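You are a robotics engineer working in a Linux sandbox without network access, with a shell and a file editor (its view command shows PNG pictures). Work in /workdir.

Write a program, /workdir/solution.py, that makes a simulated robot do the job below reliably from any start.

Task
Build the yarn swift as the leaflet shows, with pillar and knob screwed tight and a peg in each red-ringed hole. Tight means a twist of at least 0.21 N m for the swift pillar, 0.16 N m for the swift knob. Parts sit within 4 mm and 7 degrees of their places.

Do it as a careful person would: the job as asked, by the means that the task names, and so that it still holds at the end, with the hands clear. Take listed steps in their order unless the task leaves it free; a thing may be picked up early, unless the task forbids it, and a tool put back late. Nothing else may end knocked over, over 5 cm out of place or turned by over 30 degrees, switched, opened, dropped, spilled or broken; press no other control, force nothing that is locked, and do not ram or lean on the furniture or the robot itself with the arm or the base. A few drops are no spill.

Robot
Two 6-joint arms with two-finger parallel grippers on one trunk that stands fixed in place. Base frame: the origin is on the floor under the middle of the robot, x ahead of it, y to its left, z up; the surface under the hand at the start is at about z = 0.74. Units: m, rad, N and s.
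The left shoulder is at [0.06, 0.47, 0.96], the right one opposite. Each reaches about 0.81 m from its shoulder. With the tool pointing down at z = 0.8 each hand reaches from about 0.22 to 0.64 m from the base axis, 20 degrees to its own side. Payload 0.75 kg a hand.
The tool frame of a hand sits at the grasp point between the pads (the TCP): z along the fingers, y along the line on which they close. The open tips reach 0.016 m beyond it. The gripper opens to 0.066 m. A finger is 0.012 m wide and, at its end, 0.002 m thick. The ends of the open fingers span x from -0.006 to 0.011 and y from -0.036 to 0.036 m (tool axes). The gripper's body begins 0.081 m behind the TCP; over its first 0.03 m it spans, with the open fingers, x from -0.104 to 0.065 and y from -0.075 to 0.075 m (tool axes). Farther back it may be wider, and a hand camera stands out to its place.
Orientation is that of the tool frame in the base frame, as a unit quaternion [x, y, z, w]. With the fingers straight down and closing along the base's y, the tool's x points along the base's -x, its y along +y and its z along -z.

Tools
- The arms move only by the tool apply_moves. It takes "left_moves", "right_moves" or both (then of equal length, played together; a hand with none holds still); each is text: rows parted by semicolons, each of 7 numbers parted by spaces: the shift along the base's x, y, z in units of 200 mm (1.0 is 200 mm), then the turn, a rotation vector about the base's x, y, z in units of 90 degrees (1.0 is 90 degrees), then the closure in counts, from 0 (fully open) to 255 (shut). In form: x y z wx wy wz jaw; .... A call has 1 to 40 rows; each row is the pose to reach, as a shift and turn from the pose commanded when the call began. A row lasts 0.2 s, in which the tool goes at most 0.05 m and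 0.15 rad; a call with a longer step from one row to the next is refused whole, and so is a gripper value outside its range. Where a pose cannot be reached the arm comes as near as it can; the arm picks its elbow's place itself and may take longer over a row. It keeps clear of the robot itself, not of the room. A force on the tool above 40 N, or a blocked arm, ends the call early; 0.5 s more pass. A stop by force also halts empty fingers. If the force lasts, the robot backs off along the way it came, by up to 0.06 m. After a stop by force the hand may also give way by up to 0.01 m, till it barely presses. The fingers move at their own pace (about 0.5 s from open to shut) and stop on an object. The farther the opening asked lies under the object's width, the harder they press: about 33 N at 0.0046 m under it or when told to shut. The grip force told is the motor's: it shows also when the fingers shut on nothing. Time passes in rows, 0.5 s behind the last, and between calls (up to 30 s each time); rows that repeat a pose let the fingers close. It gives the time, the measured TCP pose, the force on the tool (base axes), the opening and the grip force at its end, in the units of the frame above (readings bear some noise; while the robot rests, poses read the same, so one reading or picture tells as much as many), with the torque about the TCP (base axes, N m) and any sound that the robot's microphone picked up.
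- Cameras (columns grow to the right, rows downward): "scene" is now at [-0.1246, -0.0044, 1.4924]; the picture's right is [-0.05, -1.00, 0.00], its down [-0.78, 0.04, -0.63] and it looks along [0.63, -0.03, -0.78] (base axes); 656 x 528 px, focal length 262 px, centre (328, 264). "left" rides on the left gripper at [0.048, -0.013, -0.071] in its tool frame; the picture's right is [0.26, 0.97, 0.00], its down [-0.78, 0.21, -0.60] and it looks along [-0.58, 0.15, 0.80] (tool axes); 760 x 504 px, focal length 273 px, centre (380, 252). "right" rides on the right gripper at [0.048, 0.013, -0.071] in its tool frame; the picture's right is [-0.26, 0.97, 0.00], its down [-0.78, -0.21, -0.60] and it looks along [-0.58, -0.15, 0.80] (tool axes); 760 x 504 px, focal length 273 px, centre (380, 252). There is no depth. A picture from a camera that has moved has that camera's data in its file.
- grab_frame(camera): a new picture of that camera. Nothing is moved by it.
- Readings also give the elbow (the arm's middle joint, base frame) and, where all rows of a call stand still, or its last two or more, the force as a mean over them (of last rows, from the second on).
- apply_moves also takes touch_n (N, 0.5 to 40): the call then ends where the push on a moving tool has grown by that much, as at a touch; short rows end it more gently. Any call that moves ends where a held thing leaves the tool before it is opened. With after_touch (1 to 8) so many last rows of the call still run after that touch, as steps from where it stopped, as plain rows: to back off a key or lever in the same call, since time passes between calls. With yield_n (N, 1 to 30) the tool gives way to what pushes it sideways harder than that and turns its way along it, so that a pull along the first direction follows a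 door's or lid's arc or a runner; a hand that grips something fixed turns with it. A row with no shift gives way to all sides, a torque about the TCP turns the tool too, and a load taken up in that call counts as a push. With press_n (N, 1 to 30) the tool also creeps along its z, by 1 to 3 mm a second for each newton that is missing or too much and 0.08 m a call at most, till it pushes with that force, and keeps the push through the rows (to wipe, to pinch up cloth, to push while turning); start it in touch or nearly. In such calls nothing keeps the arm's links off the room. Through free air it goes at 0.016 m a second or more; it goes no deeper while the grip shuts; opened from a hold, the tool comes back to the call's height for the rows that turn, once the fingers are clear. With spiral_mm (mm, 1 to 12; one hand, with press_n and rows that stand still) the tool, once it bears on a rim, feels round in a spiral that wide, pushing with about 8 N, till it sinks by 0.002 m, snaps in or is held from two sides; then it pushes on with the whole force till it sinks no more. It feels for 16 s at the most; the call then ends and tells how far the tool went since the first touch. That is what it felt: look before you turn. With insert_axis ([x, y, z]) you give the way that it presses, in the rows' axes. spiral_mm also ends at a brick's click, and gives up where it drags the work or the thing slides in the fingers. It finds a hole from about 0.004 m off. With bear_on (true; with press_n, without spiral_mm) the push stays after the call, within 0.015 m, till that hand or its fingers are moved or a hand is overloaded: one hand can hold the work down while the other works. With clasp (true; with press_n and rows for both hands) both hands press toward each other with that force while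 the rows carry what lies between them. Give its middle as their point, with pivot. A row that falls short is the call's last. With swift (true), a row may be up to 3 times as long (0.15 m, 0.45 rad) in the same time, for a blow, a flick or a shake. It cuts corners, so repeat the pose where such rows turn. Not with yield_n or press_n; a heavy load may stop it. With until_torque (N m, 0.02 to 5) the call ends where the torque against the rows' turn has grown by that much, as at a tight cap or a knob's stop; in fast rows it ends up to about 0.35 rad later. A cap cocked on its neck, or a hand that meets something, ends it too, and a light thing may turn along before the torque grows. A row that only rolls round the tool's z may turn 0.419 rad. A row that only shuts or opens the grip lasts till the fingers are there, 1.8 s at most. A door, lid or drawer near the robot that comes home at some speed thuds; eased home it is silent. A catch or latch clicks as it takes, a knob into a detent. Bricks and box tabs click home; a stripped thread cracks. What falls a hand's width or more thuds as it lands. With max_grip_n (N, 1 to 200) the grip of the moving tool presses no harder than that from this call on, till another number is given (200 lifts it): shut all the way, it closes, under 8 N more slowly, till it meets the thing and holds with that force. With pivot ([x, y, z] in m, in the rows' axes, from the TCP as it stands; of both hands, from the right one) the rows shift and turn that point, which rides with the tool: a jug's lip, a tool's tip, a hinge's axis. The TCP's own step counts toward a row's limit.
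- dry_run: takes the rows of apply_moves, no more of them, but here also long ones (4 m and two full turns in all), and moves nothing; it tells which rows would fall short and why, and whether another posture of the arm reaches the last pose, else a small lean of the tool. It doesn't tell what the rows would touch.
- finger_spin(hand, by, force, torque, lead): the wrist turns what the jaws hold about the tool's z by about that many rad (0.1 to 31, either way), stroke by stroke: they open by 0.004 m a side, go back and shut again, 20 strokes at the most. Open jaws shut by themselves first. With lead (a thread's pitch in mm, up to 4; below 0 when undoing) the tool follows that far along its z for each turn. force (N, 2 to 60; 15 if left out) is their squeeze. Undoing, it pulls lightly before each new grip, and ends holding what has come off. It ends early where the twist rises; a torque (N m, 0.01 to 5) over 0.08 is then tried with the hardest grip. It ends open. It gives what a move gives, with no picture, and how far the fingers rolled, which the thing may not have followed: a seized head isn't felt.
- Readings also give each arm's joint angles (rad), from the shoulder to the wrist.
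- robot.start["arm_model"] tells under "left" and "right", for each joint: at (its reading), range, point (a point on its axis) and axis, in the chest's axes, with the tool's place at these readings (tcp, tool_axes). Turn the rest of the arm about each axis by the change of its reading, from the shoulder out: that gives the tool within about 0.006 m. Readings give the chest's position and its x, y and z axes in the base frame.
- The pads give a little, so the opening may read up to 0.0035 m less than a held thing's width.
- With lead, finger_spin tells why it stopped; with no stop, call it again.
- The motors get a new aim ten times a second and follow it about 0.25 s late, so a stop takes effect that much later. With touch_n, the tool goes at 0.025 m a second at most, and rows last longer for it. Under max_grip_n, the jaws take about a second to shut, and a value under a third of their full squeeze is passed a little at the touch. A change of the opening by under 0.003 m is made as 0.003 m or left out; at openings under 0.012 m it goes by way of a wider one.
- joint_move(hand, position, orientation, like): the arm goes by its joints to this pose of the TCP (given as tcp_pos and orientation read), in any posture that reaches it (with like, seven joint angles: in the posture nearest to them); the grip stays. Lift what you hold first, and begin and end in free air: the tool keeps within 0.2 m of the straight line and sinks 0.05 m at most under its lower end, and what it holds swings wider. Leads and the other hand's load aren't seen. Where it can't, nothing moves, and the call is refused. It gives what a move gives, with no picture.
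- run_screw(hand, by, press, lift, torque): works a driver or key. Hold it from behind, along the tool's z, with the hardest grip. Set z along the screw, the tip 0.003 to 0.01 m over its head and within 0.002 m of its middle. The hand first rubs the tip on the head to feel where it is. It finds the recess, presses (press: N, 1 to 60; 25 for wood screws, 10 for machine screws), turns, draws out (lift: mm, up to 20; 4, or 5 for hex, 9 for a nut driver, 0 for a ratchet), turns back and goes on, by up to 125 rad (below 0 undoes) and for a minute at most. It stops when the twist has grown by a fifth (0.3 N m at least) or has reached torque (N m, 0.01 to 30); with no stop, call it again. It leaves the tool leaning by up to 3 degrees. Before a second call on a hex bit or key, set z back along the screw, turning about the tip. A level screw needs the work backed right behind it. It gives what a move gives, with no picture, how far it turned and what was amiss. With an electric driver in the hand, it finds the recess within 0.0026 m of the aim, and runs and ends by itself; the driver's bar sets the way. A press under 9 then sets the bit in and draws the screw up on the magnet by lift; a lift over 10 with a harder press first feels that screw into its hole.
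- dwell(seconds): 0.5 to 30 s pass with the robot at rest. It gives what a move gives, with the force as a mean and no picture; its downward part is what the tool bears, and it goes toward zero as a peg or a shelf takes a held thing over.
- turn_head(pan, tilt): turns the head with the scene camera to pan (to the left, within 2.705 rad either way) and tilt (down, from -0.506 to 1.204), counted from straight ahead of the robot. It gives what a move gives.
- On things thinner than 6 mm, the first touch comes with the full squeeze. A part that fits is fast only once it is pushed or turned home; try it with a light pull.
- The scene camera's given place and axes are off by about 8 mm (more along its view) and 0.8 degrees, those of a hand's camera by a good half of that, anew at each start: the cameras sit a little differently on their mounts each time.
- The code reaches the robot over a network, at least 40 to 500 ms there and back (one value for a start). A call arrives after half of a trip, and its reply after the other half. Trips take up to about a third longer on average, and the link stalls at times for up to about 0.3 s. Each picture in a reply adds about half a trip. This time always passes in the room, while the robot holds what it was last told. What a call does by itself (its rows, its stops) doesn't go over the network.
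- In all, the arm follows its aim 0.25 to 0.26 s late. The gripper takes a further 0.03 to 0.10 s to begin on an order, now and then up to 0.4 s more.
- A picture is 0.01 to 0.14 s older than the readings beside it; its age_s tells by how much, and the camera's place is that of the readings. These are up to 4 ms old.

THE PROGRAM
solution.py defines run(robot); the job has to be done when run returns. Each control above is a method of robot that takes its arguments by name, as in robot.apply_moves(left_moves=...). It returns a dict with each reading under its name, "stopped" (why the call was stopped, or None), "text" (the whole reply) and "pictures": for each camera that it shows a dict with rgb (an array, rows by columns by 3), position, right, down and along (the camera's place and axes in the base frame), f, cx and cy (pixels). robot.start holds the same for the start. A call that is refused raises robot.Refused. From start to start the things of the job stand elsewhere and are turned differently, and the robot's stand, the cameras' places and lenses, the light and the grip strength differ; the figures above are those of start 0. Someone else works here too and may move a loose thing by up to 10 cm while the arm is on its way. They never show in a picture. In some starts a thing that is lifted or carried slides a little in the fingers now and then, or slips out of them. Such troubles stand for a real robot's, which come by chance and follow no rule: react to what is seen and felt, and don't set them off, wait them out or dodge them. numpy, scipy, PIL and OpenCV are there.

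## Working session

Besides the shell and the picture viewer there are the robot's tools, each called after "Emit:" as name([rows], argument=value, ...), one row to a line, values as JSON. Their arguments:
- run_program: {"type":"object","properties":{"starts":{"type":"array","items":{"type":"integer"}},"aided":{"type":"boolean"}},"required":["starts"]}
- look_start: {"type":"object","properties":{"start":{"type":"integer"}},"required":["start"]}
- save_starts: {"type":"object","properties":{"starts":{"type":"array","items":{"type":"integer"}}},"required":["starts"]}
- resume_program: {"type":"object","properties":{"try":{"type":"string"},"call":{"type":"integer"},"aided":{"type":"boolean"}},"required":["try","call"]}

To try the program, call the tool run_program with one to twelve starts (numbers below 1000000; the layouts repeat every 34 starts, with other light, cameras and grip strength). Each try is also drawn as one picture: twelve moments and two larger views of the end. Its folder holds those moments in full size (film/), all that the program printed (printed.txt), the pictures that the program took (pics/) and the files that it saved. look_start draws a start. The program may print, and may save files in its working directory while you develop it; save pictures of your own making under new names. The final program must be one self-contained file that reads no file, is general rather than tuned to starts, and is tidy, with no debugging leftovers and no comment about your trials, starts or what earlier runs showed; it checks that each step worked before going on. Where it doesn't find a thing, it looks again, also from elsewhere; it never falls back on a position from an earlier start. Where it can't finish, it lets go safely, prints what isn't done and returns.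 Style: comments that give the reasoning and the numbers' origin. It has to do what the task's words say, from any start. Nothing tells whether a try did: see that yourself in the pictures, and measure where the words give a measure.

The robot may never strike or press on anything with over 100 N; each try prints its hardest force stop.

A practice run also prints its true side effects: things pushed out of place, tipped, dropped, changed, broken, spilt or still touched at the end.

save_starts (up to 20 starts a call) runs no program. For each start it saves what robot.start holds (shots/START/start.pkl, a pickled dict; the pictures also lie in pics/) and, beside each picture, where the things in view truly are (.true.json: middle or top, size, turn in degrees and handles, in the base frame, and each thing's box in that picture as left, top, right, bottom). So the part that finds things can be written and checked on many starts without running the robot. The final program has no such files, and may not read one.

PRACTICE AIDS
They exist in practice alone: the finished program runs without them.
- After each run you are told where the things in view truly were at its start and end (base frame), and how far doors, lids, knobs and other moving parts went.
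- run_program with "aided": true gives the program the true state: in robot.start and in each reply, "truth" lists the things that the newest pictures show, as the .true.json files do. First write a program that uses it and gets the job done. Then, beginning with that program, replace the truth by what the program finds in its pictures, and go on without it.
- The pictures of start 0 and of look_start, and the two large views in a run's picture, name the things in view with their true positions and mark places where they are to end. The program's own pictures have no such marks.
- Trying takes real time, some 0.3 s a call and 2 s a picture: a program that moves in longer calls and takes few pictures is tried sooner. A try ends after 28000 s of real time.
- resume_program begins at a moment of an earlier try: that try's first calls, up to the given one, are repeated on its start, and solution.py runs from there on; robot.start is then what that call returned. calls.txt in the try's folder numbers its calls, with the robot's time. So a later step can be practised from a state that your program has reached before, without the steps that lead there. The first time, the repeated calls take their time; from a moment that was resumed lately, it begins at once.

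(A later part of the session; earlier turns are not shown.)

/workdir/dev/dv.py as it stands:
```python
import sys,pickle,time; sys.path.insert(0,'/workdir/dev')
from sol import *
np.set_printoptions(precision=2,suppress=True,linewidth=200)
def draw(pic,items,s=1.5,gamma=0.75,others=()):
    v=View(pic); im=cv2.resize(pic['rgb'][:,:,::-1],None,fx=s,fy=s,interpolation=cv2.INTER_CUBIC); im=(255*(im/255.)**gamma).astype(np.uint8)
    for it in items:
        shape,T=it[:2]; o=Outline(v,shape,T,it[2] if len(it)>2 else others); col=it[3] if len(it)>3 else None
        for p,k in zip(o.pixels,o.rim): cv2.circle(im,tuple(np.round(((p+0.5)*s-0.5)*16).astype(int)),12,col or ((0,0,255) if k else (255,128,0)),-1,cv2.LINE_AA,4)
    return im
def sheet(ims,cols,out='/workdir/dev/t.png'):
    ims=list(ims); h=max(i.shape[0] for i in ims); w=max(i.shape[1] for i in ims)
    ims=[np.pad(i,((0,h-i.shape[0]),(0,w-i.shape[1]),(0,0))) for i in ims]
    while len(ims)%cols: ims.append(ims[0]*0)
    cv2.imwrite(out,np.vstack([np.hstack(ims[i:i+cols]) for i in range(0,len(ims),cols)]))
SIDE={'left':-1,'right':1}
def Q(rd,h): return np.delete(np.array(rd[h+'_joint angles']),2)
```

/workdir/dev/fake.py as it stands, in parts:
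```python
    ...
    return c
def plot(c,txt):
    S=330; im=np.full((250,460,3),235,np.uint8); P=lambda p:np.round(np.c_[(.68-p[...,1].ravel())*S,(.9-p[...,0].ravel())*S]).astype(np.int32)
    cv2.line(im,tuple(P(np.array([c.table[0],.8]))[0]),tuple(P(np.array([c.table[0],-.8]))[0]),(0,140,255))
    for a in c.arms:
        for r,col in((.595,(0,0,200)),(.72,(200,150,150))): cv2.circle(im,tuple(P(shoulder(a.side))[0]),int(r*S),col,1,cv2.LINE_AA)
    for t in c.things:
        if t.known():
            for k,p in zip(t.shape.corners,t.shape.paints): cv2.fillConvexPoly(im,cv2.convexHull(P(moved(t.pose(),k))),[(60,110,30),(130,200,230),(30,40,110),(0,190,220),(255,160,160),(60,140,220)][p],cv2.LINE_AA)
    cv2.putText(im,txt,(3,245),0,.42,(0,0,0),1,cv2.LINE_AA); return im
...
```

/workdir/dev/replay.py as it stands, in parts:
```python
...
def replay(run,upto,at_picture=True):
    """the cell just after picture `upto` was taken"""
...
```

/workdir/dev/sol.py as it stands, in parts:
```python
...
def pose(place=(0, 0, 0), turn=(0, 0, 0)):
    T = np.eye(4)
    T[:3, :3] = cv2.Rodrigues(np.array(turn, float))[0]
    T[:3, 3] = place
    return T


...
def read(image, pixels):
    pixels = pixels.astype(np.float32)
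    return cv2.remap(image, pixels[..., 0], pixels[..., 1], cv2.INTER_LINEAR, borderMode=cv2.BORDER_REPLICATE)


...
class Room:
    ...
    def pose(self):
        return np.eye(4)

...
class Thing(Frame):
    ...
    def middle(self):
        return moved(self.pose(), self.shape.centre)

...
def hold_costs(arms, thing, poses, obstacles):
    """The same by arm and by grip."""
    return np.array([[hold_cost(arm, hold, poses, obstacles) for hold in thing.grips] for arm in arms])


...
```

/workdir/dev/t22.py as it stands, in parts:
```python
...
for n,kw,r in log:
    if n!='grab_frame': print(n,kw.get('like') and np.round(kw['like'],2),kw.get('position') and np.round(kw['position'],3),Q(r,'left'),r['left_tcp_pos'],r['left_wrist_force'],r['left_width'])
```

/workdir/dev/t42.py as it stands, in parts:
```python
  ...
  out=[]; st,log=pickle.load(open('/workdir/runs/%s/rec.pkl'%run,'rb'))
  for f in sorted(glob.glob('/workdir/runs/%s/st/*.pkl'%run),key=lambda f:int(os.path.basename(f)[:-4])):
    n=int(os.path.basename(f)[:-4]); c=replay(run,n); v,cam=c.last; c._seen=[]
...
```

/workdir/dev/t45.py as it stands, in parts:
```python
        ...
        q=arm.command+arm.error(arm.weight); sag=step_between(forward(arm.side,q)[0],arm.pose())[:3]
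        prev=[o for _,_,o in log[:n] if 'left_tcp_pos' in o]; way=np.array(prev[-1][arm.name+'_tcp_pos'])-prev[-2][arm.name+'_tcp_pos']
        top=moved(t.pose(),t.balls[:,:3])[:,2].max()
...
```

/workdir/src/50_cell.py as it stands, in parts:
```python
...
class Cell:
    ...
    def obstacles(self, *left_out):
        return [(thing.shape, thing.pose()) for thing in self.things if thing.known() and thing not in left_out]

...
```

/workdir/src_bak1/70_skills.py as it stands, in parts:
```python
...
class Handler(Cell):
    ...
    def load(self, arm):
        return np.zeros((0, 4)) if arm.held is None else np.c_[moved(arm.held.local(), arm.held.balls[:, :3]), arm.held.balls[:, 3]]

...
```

View /workdir/dev/t.png

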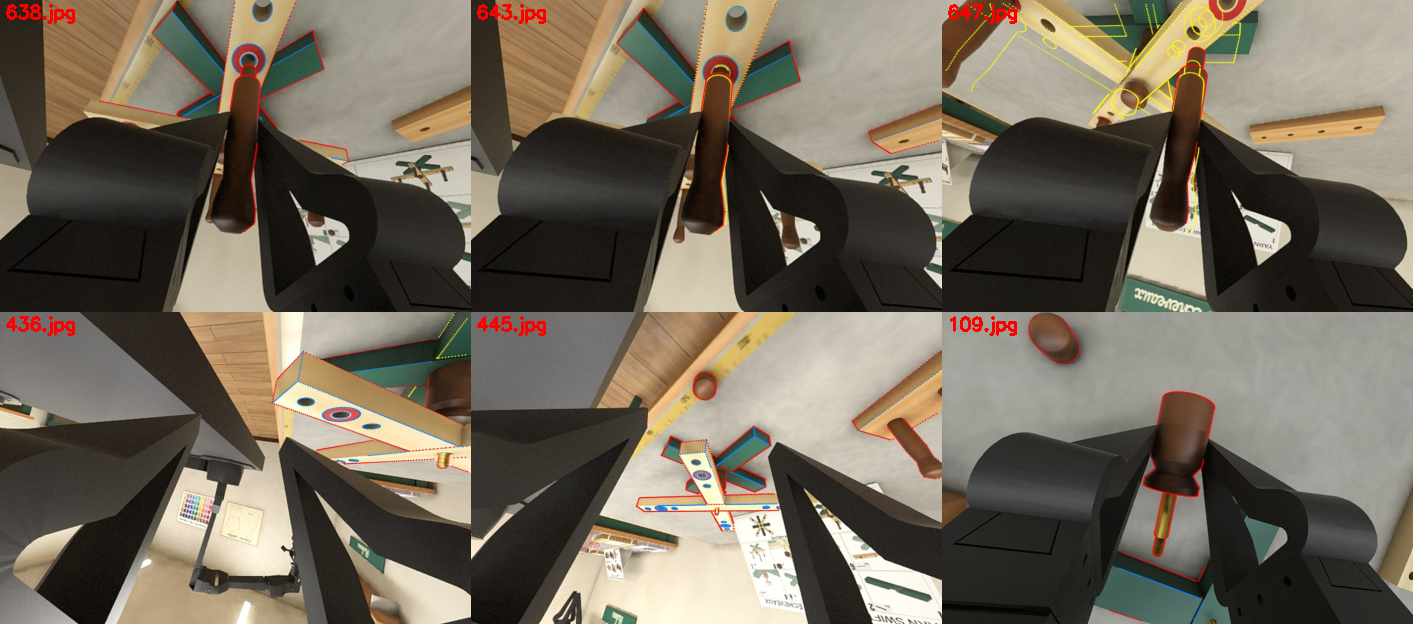

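```bash
cd /workdir; cat src/30_vision.py
```

```text
# ---------------------------------------------------------------- pictures

def camera_pose(picture):
    T = pose(picture["position"])
    T[:3, :3] = Rotation.from_matrix(np.c_[picture["right"], picture["down"], picture["along"]]).as_matrix()
    return T


def read(image, pixels):
    pixels = pixels.astype(np.float32)
    return cv2.remap(image, pixels[..., 0], pixels[..., 1], cv2.INTER_LINEAR, borderMode=cv2.BORDER_REPLICATE)


class View:
    """A picture, and for each paint a map of how well each pixel's colour agrees with it."""

    def __init__(self, picture):
        self.focal, self.middle = picture["f"], np.array([picture["cx"], picture["cy"]]) - 0.5
        self.size = np.array(picture["rgb"].shape[1::-1])
        image = cv2.GaussianBlur(picture["rgb"].astype(np.float32), (0, 0), 0.6) + 4
        # The grey table sets the white balance and the exposure; its middle is taken if enough of that is in view.
        some = image[::4, ::4].reshape(-1, 3)
        usable = (some.mean(1) > 45) & (some.max(1) < 250)
        ground = self.ground(camera_pose(picture), np.mgrid[:self.size[0]:4, :self.size[1]:4].T.reshape(-1, 2), TABLE)
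        middle = usable & (abs(ground[:, :2] - (0.55, 0)) < (0.3, 0.6)).all(1)
        some = some[middle if middle.sum() > 1000 else usable]
        tints, tint = np.log(some[:, ::2] / some[:, 1:2]), np.zeros(2)
        for width in (0.3, 0.2, 0.1, 0.06):
            grey = np.argsort(norm(tints - tint, axis=1))[:max(200, np.sum(norm(tints - tint, axis=1) < width))]
            tint = np.median(tints[grey], 0)
        self.image = image / (np.exp([tint[0], 0, tint[1]]) * np.median(some[grey, 1])).astype(np.float32)
        red, blue = (np.log(self.image[..., k] / self.image[..., 1]) for k in (0, 2))
        light = self.image.mean(2)
        self.grey = (np.hypot(red, blue) < 0.13) & (light > 0.6)
        around = cv2.resize(np.where(self.grey, light, 1).clip(0, 2.5) * 100, None, fx=0.125, fy=0.125).astype(np.uint8)
        around = cv2.resize(cv2.medianBlur(around, 25), tuple(self.size.tolist())) / np.float32(100)
        self.paints = [ramp(red, -0.05, -0.2),
                       ramp(blue, -0.12, -0.25) * ramp(red, 0.35, 0.25) * ramp(red + blue, -0.42, -0.3) * ramp(light, 0.3, 0.45),
                       ramp(red, 0.13, 0.28) * ramp(red + blue, -0.17, 0.0) * ramp(light, 0.95, 0.65),
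                       ramp(red + blue, -0.15, -0.35),
                       ramp(np.hypot(red, blue), 0.2, 0.1) * ramp(light / around, 1.05, 1.25),
                       ramp(red, 0.1, 0.2) * ramp(blue, -0.15, -0.28) * ramp(light, 0.15, 0.3),
                       ramp(light, 0.45, 0.3) * ramp(np.hypot(red, blue), 0.35, 0.2)]

    def project(self, points):
        return points[..., :2] / np.maximum(points[..., 2:], MM) * self.focal + self.middle

    def ground(self, camera, pixels, height):
        """Where the pixels' rays come down to this height; far away for those that do not."""
        rays = np.c_[(pixels - self.middle) / self.focal, np.ones(len(pixels))] @ camera[:3, :3].T
        return camera[:3, 3] + rays * (height - camera[2, 3]) / np.minimum(rays[:, 2:], -1e-3)

    def shows(self, points, border=4):
        pixels = self.project(points)
        return (points[..., 2] > 0.02) & ((pixels > border) & (pixels < self.size - 1 - border)).all(-1)

    def paint(self, paints, pixels, maps=None):
        """Row by row, the agreement of the pixels with that row's paint."""
        values = np.zeros(pixels.shape[:2], np.float32)
        for paint in np.unique(paints):
            values[paints == paint] = read((maps or self.paints)[paint], pixels[paints == paint])
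        return values


class Outline:
    """Points along those edges of a shape that the camera sees, with T the shape's pose in the camera's axes."""

    def __init__(self, view, shape, T, others, most=260):
        eye = inv(T)[:3, 3]
        sight = eye - shape.edges[:, :3]
        left, right = (np.sum(shape.edges[:, k:k + 3] * sight, 1) > 0 for k in (6, 9))
        seen = (left != right) | left & (shape.edges[:, 12] != SMOOTH)
        edges = shape.edges[seen]
        along = edges[:, 3:6] - edges[:, :3]
        pixels = norm(along, axis=1) * view.focal / norm(sight[seen] - along / 2, axis=1)
        ends = np.cumsum(pixels * np.where(edges[:, 12] == MARK, 1.5, 1))
        gap = max(min(2, ends[-1] / 40), ends[-1] / 3 / most)
        spots = np.arange(gap / 2, ends[-1], gap)
        index = np.searchsorted(ends, spots)
        edges, along = edges[index], along[index]
        points = edges[:, 3:6] - along * ((ends[index] - spots) / np.diff(ends, prepend=0)[index])[:, None]
        facing = np.einsum("nkj,nj->nk", edges[:, 6:12].reshape(-1, 2, 3), unit(eye - points))
        # The green paint is glossy. A side seen at under 13 degrees mirrors the table, so its upper edge is the rim.
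        faces = np.sum(facing > 0.22 * (edges[:, 13:] == GREEN), 1)
        # A crease too near the rim would be drawn onto the rim's edge, so 15 mm of either face have to span 4 pixels.
        wide = facing.min(1) * 0.015 * view.focal / norm(eye - points, axis=1) > 4 * (edges[:, 12] == CREASE)
        rim = faces == 1
        keep = np.flatnonzero((rim | (faces == 2) & wide) & view.shows(moved(T, points)))
        keep = unhidden = keep[~shape.hides(points[keep], eye, -0.25 * MM)]
        for other, place, margin in others:
            here = moved(T, points[keep])
            near = norm(np.cross(unit(here), moved(place, other.centre)), axis=1) < other.radius + margin
            if near.any():
                back = inv(place)
                keep = np.delete(keep, np.flatnonzero(near)[other.hides(moved(back, here[near]), back[:3, 3], margin)])
        self.exposed = len(keep) / (len(unhidden) + 1)
        keep = keep[::1 + len(keep) // (2 * most)]
        self.points, self.rim, self.paints = points[keep], rim[keep], edges[keep, 13].astype(int)
        self.plain = np.where(self.rim | (edges[keep, 12] == MARK), 1, 0.2)  # creases are often too faint to see
        here = moved(T, self.points)
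        self.pixels = view.project(here)
        # How each pixel moves with a twist of the shape.
        slope = (np.eye(3)[:2] - here[:, :2, None] / here[:, 2, None, None] * Z) * view.focal / here[:, 2, None, None]
        slope = slope @ T[:3, :3]
        self.flow = np.concatenate([slope, np.cross(self.points[:, None], slope)], 2)
        self.normals = unit(np.einsum("nij,nj->ni", slope, along[keep])[:, ::-1] * [1, -1])
        outward = np.einsum("nij,nj,ni->n", slope, edges[keep, 6:9] + edges[keep, 9:12], self.normals)
        self.normals *= np.where(self.rim & (outward < 0), -1, 1)[:, None]
        self.across = np.einsum("ni,nij->nj", self.normals, self.flow)

    def doubt(self, covariance):
        """How far, in pixels, the outline may lie from where it is drawn (one standard deviation)."""
        return np.sqrt(np.percentile(np.sum(self.across @ covariance * self.across, 1), 90))

    def importance(self, covariance):
        """A weight for each point: a bar's short end tells what its long sides cannot."""
        rows = self.across * np.sqrt(self.plain)[:, None]
        leverage = np.sum(rows @ inv(rows.T @ rows + 10 * inv(covariance)) * rows, 1)
        return np.clip(leverage / leverage.mean(), 0, 6) + 0.4 * self.rim


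def rough_match(view, outline, covariance, seed):
    """The likely twist that has the shape's paint inside its rim and not outside, by narrowing random trials."""
    shares = np.cumsum(outline.importance(covariance) * outline.rim)
    rim = np.searchsorted(shares, (np.arange(80) + 0.5) / 80 * shares[-1])
    random, root = np.random.default_rng(seed), np.linalg.cholesky(covariance)
    trials = random.normal(size=(1500, 6)) * 1.3
    for width in np.geomspace(np.clip(outline.doubt(covariance) / 4, 1.5, 5), 1.5, 4):
        maps = {paint: cv2.GaussianBlur(view.paints[paint], (0, 0), width * 0.7) for paint in set(outline.paints)}
        pixels = outline.pixels[rim, None] + np.einsum("nij,kj->nki", outline.flow[rim], trials @ root.T, optimize=True)
        inner, outer = (view.paint(outline.paints[rim], pixels + side * width * outline.normals[rim, None], maps)
                        for side in (-1, 1))
        best = trials[np.argsort(0.004 * np.sum(trials ** 2, 1) - (inner - 0.8 * outer).mean(0))[:12]]
        trials = np.repeat(best, 60, 0) + random.normal(size=(720, 6)) * min(0.5, width / outline.doubt(covariance))
        trials[::60] = best
    return root @ best[0]


def find_edges(view, outline, reach):
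    """For each point of the outline: how far along its normal the picture's edge lies, and how surely."""
    steps = np.arange(-reach - 2.5, reach + 2.6, 0.5)
    pixels = outline.pixels[:, None] + steps[:, None] * outline.normals[:, None]
    colours, paint = read(view.image, pixels), view.paint(outline.paints, pixels)
    steps, inner, outer = steps[5:-5], paint[:, :-10], paint[:, 10:]
    contrast = norm(colours[:, 6:-4] - colours[:, 4:-6], axis=2)
    peak = np.zeros(contrast.shape, bool)
    peak[:, 1:-1] = (contrast[:, 1:-1] >= contrast[:, :-2]) & (contrast[:, 1:-1] > contrast[:, 2:])
    doubt = 0.1 if reach > 4 else 0.5  # close by, the edge's place counts for more than its colours
    fitting = np.where(outline.rim[:, None], (doubt + inner) * (1 + doubt - outer) / (1 + doubt) ** 2,
                       (doubt + np.maximum(inner, outer)) / (1 + doubt))
    strength = contrast ** 2 / (contrast ** 2 + 0.06 ** 2)  # the table's mottle stays under 0.03
    score = peak * (contrast > 0.035) * strength * fitting * np.exp(-0.5 * (steps / reach) ** 2)
    rows, best = np.arange(len(score)), np.clip(score.argmax(1), 1, len(steps) - 2)
    before, top, after = (contrast[rows, best + k] for k in (-1, 0, 1))
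    offset = steps[best] + np.clip(0.25 * (before - after) / np.minimum(before - 2 * top + after, -1e-9), -0.5, 0.5)
    weight = strength[rows, best] * np.sqrt(fitting[rows, best]) * (score[rows, best] > 0.03)
    return offset, weight, np.where(outline.rim, inner[rows, best], np.maximum(inner, outer)[rows, best])


@dataclass
class Match:
    T: np.ndarray  # the shape's pose in the camera's axes
    information: np.ndarray  # what the picture tells about a twist of it
    support: float  # share of the outline that lies on an edge of the picture
    fixed: np.ndarray  # the same among those edges that fix the shape along its x, and along its y
    colour: float  # share that has the right paint beside it
    surprise: float  # distance from the expected pose, in standard deviations
    exposed: float  # share that nothing else hides

    def convincing(self):
        """True matches have about 0.75 to 1 for support, false ones under 0.55."""
        return self.support > 0.62 and self.fixed.min() > 0.5 and self.surprise < 5

    def merit(self):
        return 0.7 * self.support + 0.3 * self.fixed.min() + 0.2 * (self.colour - 0.8) - 0.004 * self.surprise ** 2


def fit_edges(view, shape, T, reaches, expected, covariance, others):
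    """Draws the shape from the pose T onto the picture's edges, seeking them ever less far away."""
    stiffness = inv(covariance)
    for reach in reaches:
        outline = Outline(view, shape, T, others)
        if outline.rim.sum() < 12:
            return None
        offset, weight, colour = find_edges(view, outline, reach)
        weight = weight * (outline.rim | (reach < 5))
        drift, twist = twist_of(inv(expected) @ T), np.zeros(6)
        for scale in np.geomspace(reach / 2, max(0.4, reach / 6), 5):
            # Neighbouring points err alike, so each counts as if good to a pixel only.
            trust = weight / (1 + ((offset - outline.across @ twist) / scale) ** 2) / np.clip(scale, 1, 2) ** 2
            information = outline.across.T @ (outline.across * trust[:, None])
            twist = np.linalg.solve(information + stiffness, outline.across.T @ (trust * offset) - stiffness @ drift)
        T = T @ nudge(twist)
    near = max(0.9, 0.3 * MM * view.focal / norm(moved(T, outline.points.mean(0))))
    on_edge = (weight > 0) & (abs(offset - outline.across @ twist) < near)
    share, drift = outline.importance(covariance), twist_of(inv(expected) @ T)
    fixing = unit(outline.across[:, :3])[:, :2] ** 2 * outline.plain[:, None]
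    return Match(T, information, np.average(on_edge, weights=share), on_edge @ fixing / (fixing.sum(0) + 0.5),
                 np.average(colour, weights=share), np.sqrt(drift @ stiffness @ drift), outline.exposed)


def match_shape(view, shape, expected, covariance, others):
    """The best of a few fits of the shape to the picture. None if too little of it is in view."""
    outline = Outline(view, shape, expected, others)
    if outline.rim.sum() < 12:
        return None
    doubt, matches = outline.doubt(covariance), []
    for attempt in range(4 if doubt > 2.5 else 2):
        reach = np.clip(doubt * (1, 3)[attempt % 2] + 2, 3, (6, 20)[attempt % 2])
        reaches = np.r_[np.geomspace(reach, 2, 2 + int(2 * np.log(reach / 2))), 2]
        start = expected @ nudge(rough_match(view, outline, covariance, attempt)) if doubt > 2.5 else expected
        matches += filter(None, [fit_edges(view, shape, start, reaches, expected, covariance, others)])
        if matches and matches[-1].merit() > 0.88:
            break
    return max(matches, key=Match.merit, default=None)


def find_table(view, camera):
    """The table's near, right and left edge, from the largest grey patch at its height and the 15 mm rim around that."""
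    grid = np.mgrid[0.15:0.95:0.005, -0.9:0.9:0.005, TABLE:TABLE + 1][..., 0].transpose(1, 2, 0)
    points = moved(inv(camera), grid)
    grey = read(view.grey.astype(np.uint8), view.project(points)) * view.shows(points)
    labels = cv2.connectedComponents(cv2.morphologyEx(grey, cv2.MORPH_OPEN, np.ones((3, 3))))[1]
    near = np.argmax(np.sum(labels == 1 + np.bincount(labels.ravel())[1:].argmax(), 1) > 20)
    across = grid[0, grey[near:near + 30].mean(0) > 0.5, 1]
    return grid[near, 0, 0] - 0.015, across.min() - 0.015, across.max() + 0.015


def inside(table, points):
    """How far within the table's edges each point is."""
    return np.min([points[..., 0] - table[0], points[..., 1] - table[1], table[2] - points[..., 1]], 0)


def accounted_for(view, camera, others, table):
    """The pixels that show one of the other shapes, the floor around the table, or the picture's border."""
    ground = view.ground(camera, np.mgrid[:view.size[0]:2, :view.size[1]:2].T.reshape(-1, 2), TABLE)
    floor = ((inside(table, ground) < 0) & (ground[:, 0] < 0.9)).reshape((view.size[::-1] + 1) // 2)
    taken = cv2.resize(floor.astype(np.uint8), tuple(view.size.tolist()))
    taken[[0, -1]] = taken[:, [0, -1]] = 1
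    for other, place, _ in others:
        for corners in (moved(place, corners) for corners in other.corners):
            if corners[:, 2].min() > 0.01:
                cv2.fillConvexPoly(taken, cv2.convexHull(view.project(corners).round().astype(np.int32)), 1)
    return cv2.dilate(taken, np.ones((3, 3))) > 0


def seek(view, camera, shape, rests, others, table):
    """Poses on the table in which the shape covers most paint of its colour that is not yet accounted for.

    Gives the best for each way of resting and each quarter turn, if more than half of it agrees."""
    random, taken = np.random.default_rng(0), accounted_for(view, camera, others, table)
    points, paints = shape.samples(random)
    # What may be hidden counts a little against a pose, bare table fully.
    maps = {paint: np.where(taken, np.float32(0.3), view.paints[paint]) for paint in set(paints)}
    back, cell, guesses = inv(camera), 0.005 + shape.radius / 25, []

    def gain(around, trials):
        flat = (around[:, None, 0] + 1j * around[:, None, 1]) * np.exp(1j * trials[:, 2]) + trials[:, 0] + 1j * trials[:, 1]
        pixels = view.project(moved(back, np.stack(np.broadcast_arrays(flat.real, flat.imag, TABLE + around[:, None, 2]), -1)))
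        u, v = (pixels - pixels.mean(0)).T
        area = np.sqrt(abs(u.var(1) * v.var(1) - (u * v).mean(1) ** 2))
        return (view.paint(paints, pixels, maps).mean(0) - 0.45) * area * (inside(table, trials) > 0)

    for rest in rests:
        centre = moved(rest, shape.centre)
        around = moved(rest, points) - centre * [1, 1, 0]
        seeds = view.ground(camera, np.argwhere(maps[shape.paint] > 0.5)[:, ::-1], TABLE + centre[2])
        seeds = np.unique((seeds[inside(table, seeds) > 0, :2] / cell).round(), axis=0) * cell
        for quarter in np.arange(4 if len(seeds) else 0) * np.pi / 2:
            trials = np.vstack([np.c_[seeds, np.full(len(seeds), quarter + yaw)] for yaw in np.arange(0, 90, 9) * DEG])
            trials = random.permutation(trials)[:6000]
            for width in (1, 0.6, 0.35, 0.2):
                best = trials[np.argsort(-gain(around, trials))[:10]]
                trials = np.vstack([best, np.repeat(best, 40, 0) + random.normal(size=(400, 3)) * width * [cell, cell, 0.1]])
            x, y, yaw = best[0]
            guesses.append((gain(around, best[:1])[0], pose((x, y, TABLE), Z * yaw) @ pose(-centre * [1, 1, 0]) @ rest))
    most = max([0] + [value for value, _ in guesses])
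    return [T for value, T in guesses if value > 0.4 * most > 0]


def shows_notch(view, shape, T):
    """Whether a bar lies notch up. Along its top the brightness then varies by 12 % or more, else by under 3 %."""
    top = shape.corners[1][:, 2].max()
    points = np.array([[(x, y, top) for x in np.arange(-30, 31) * MM] for y in (-0.009, 0.009)])
    return np.log(read(view.image, view.project(moved(T, points))).sum(2)).std(1).mean() > 0.07


# ---------------------------------------------------------------- what is believed to be where

class Belief:
    """One Kalman filter over the errors of the joints, of the cameras' mounts and of the things' poses."""

    def __init__(self, size=240):
        self.x, self.P, self.used = np.zeros(size), np.zeros((size, size)), 0

    def reserve(self, sigma):
        index = slice(self.used, self.used + len(sigma))
        self.used += len(sigma)
        self.restart(index, np.diag(np.square(sigma)))
        return index

    def restart(self, index, covariance):
        self.x[index] = self.P[index] = self.P[:, index] = 0
        self.P[index, index] = covariance

    def measure(self, rows, misses, sigma):
        gain = self.P @ rows.T @ inv(rows @ self.P @ rows.T + np.diag(np.square(sigma)))
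        self.x += gain @ misses
        self.shrink(gain @ rows @ self.P)

    def shrink(self, amount):
        self.P -= (amount + amount.T) / 2

    def relative(self, frame, base):
        """The frame's pose in the base's axes, and the twist of it that each error causes."""
        T = frame.pose()
        return inv(base.pose()) @ T, adjoint(inv(T)) @ (frame.twists() - base.twists())

    def expect(self, frame, camera):
        """Where the camera should see the frame; one picture is trusted to 0.15 mm and 0.1 degrees at best."""
        T, rows = self.relative(frame, camera)
        floor = spread(0.1 + 0.6 * norm(T[:3, 3]), 0.1) ** 2
        return T, rows, rows @ self.P @ rows.T + np.diag(floor)

    def absorb(self, frame, camera, match):
        before = self.x.copy()
        for _ in range(3):
            T, rows, covariance = self.expect(frame, camera)
            miss = twist_of(inv(T) @ match.T) + rows @ (self.x - before)
            self.x = before + self.P @ rows.T @ np.linalg.solve(covariance, miss)
        joint = match.information @ inv(np.eye(6) + covariance @ match.information)
        self.shrink(self.P @ rows.T @ joint @ rows @ self.P)


class Room:
    """The base frame, on which every chain of frames ends."""

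    def __init__(self, belief):
        self.belief = belief

    def pose(self):
        return np.eye(4)

    def twists(self):
        return np.zeros((6, len(self.belief.x)))


class Frame:
    """A pose that is known only so well and rides on a parent: the room, a hand or another frame."""

    def __init__(self, parent, local, sigma):
        self.belief, self.parent, self.rest = parent.belief, parent, local
        self.index = self.belief.reserve(sigma)

    def local(self):
        return self.rest @ nudge(self.belief.x[self.index])

    def pose(self):
        return self.parent.pose() @ self.local()

    def twists(self):
        twists = self.parent.twists()
        twists[:, self.index] += adjoint(self.pose())
        return twists

    def covariance(self, sigma, axes):
        back = np.kron(np.eye(2), self.pose()[:3, :3].T @ axes.pose()[:3, :3])
        return back @ np.diag(np.square(sigma)) @ back.T

    def put(self, parent, local, sigma):
        """Forgets what was known. The new doubt is given along the parent's axes."""
        self.parent, self.rest = parent, local
        self.belief.x[self.index] = 0
        self.belief.restart(self.index, self.covariance(sigma, parent))

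    def loosen(self, sigma, axes=None):
        self.belief.P[self.index, self.index] += self.covariance(sigma, axes or self.parent)

    def hand_over(self, parent):
        """Lets the frame ride on another parent from where it is now."""
        self.rest, rows = self.belief.relative(self, parent)
        self.parent = parent
        self.belief.x[self.index] = 0
        self.belief.P[self.index] = rows @ self.belief.P
        self.belief.P[:, self.index] = self.belief.P @ rows.T

    def pin(self, point, direction, value, sigma):
        """Tells the filter how far along one of the parent's directions a point of the frame lies."""
        T, rows = self.belief.relative(self, self.parent)
        own = direction @ T[:3, :3]
        self.belief.measure(np.r_[own, np.cross(point, own)][None] @ rows, [value - direction @ moved(T, point)], [sigma])
```

```bash
cd /workdir/dev; export OMP_NUM_THREADS=1; cat > v1.py <<'E'
from replay import *
import glob,os
np.set_printoptions(linewidth=200,precision=2,suppress=True)
src=open('/workdir/dev/fake.py').read()
exec(src[src.index('def plot'):src.index('def go')])
ims=[]
for run,ns in (('038_start66',(33,-1)),('038_start57',(100,109))):
    fs=sorted(int(os.path.basename(f)[:-4]) for f in glob.glob('/workdir/runs/%s/st/*.pkl'%run))
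    for n in ns:
        n=fs[-1] if n<0 else min(fs,key=lambda f:abs(f-n)); c=replay(run,n); ims.append(plot(c,run+' %d'%n))
        print(run,n,[(t.name,np.round(t.middle(),3).tolist()) for t in (c.lower,c.pillar)], c.table)
    if run.endswith('66'): print(hold_costs(c.arms,c.lower,c.lower.pose()@c.lower.approaches,c.obstacles(c.lower)),hold_costs(c.arms,c.lower,c.lower.pose()@c.lower.approaches,[]))
sheet(ims,2)
s,tape=pickle.load(open('/workdir/runs/038_start57/rec.pkl','rb'))
for k in range(104,114): n,kw,o=tape[k]; print(k+1,n,o.get('clock'),o.get('left_tcp_pos'),o.get('left_width'),len(kw.get('left_moves','').split(';')),o['text'][-160:] if o.get('stopped') else '')
E
python3 v1.py; cd ..; for r in 86 55; do grep -B5 -m1 "^Trouble" runs/038_start$r/log.txt | cut -c1-230; done
```

```text
038_start66 33 [('lower arm', [0.672, -0.142, 0.749]), ('pillar', [0.507, -0.254, 0.756])] (np.float64(0.32499999999999996), np.float64(-0.8300000000000001), np.float64(0.6400000000000001))
038_start66 320 [('lower arm', [0.677, -0.147, 0.749]), ('pillar', [0.45, -0.116, 0.807])] (np.float64(0.32499999999999996), np.float64(-0.8300000000000001), np.float64(0.6400000000000001))
[[inf inf inf inf inf]
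 [inf inf inf inf inf]] [[inf inf inf inf inf]
 [inf inf inf inf inf]]
038_start57 100 [('lower arm', [0.493, -0.293, 0.749]), ('pillar', [0.515, 0.039, 0.756])] (np.float64(0.235), np.float64(-0.8), np.float64(0.6950000000000001))
038_start57 109 [('lower arm', [0.493, -0.293, 0.749]), ('pillar', [0.514, 0.038, 0.803])] (np.float64(0.235), np.float64(-0.8), np.float64(0.6950000000000001))
105 grab_frame None None None 1 
106 apply_moves 199.1 [0.5297, 0.042, 0.7604] 0.0459 5 
107 apply_moves 200.8 [0.5299, 0.042, 0.7604] 0.0286 3 
108 apply_moves 203.8 [0.5286, 0.0415, 0.8072] 0.0286 10 
109 grab_frame None None None 1 
110 apply_moves 211.3 [0.3838, 0.0162, 0.9701] 0.0286 29 
111 apply_moves 213.6 [0.385, 0.0135, 0.8588] 0.0 9  1.0, 0.0], [0.0, 0.0, 1.0]]
head pan, tilt: [0.0, 0.852]
stopped in row 7 (left hand): the held thing left the tool; the commanded pose is now the measured one
112 dwell 214.9 [0.3849, 0.0137, 0.8586] 0.0 1 
113 apply_moves 217.9 [0.3834, 0.0147, 0.9169] 0.0 10 
114 dwell 219.2 [0.3835, 0.0146, 0.9174] 0.0 1 
   site [ 0.42 -0.06] 108 foot studded foot at [535.9 -15.2 739.5] yaw -64.8 tilt 0.1
>> clear_away #131 t=173 lower arm
>> clasp #131 t=173 right lower arm grip(lean 0 at [34.  0. 22.])
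   look 135 r lower 98/96/81 z0.4 d0.4 | foot 83/79/99 z1.1 d0.4 | p1 100/97/95 z1.0 d0.5
   look 137 r **lower 0/0/0 z0.0 d0.0 | **foot 61/53/89 z1.5 d0.4 | p1 100/94/96 z0.0 d0.0 | p2 100/89/85 z0.0 d0.0 | **lower 0/6/30 z3.3 d8.1
Trouble: the right camera does not show the lower arm where it should be.
   look 31 l ring 83/80/75 z2.3 d6.6 | ?ring 84/84/74 z0.9 d1.7 | block 97/98/98 z2.2 d2.2 | p1 100/98/96 z0.9 d0.5 | pillar 76/58/91 z0.9 d0.6 | p2 95/97/92 z0.5 d0.2 | p3 90/91/91 z0.4 d0.2 | knob 95/93/99 z0.6 d0.5
   site [ 0.41 -0.04] 34 foot studded foot at [493.5 -44.5 739.9] yaw -121.3 tilt 0.0
>> clear_away #31 t=39 lower arm
>> clasp #31 t=39 right lower arm grip(lean 0 at [34.  0. 22.])
   look 36 r **lower 0/5/29 z3.8 d4.0 | foot 89/100/98 z1.7 d2.2 | pillar 85/79/89 z1.8 d1.4 | **lower 51/6/97 z7.2 d35.8
Trouble: the right camera does not show the lower arm where it should be.
```

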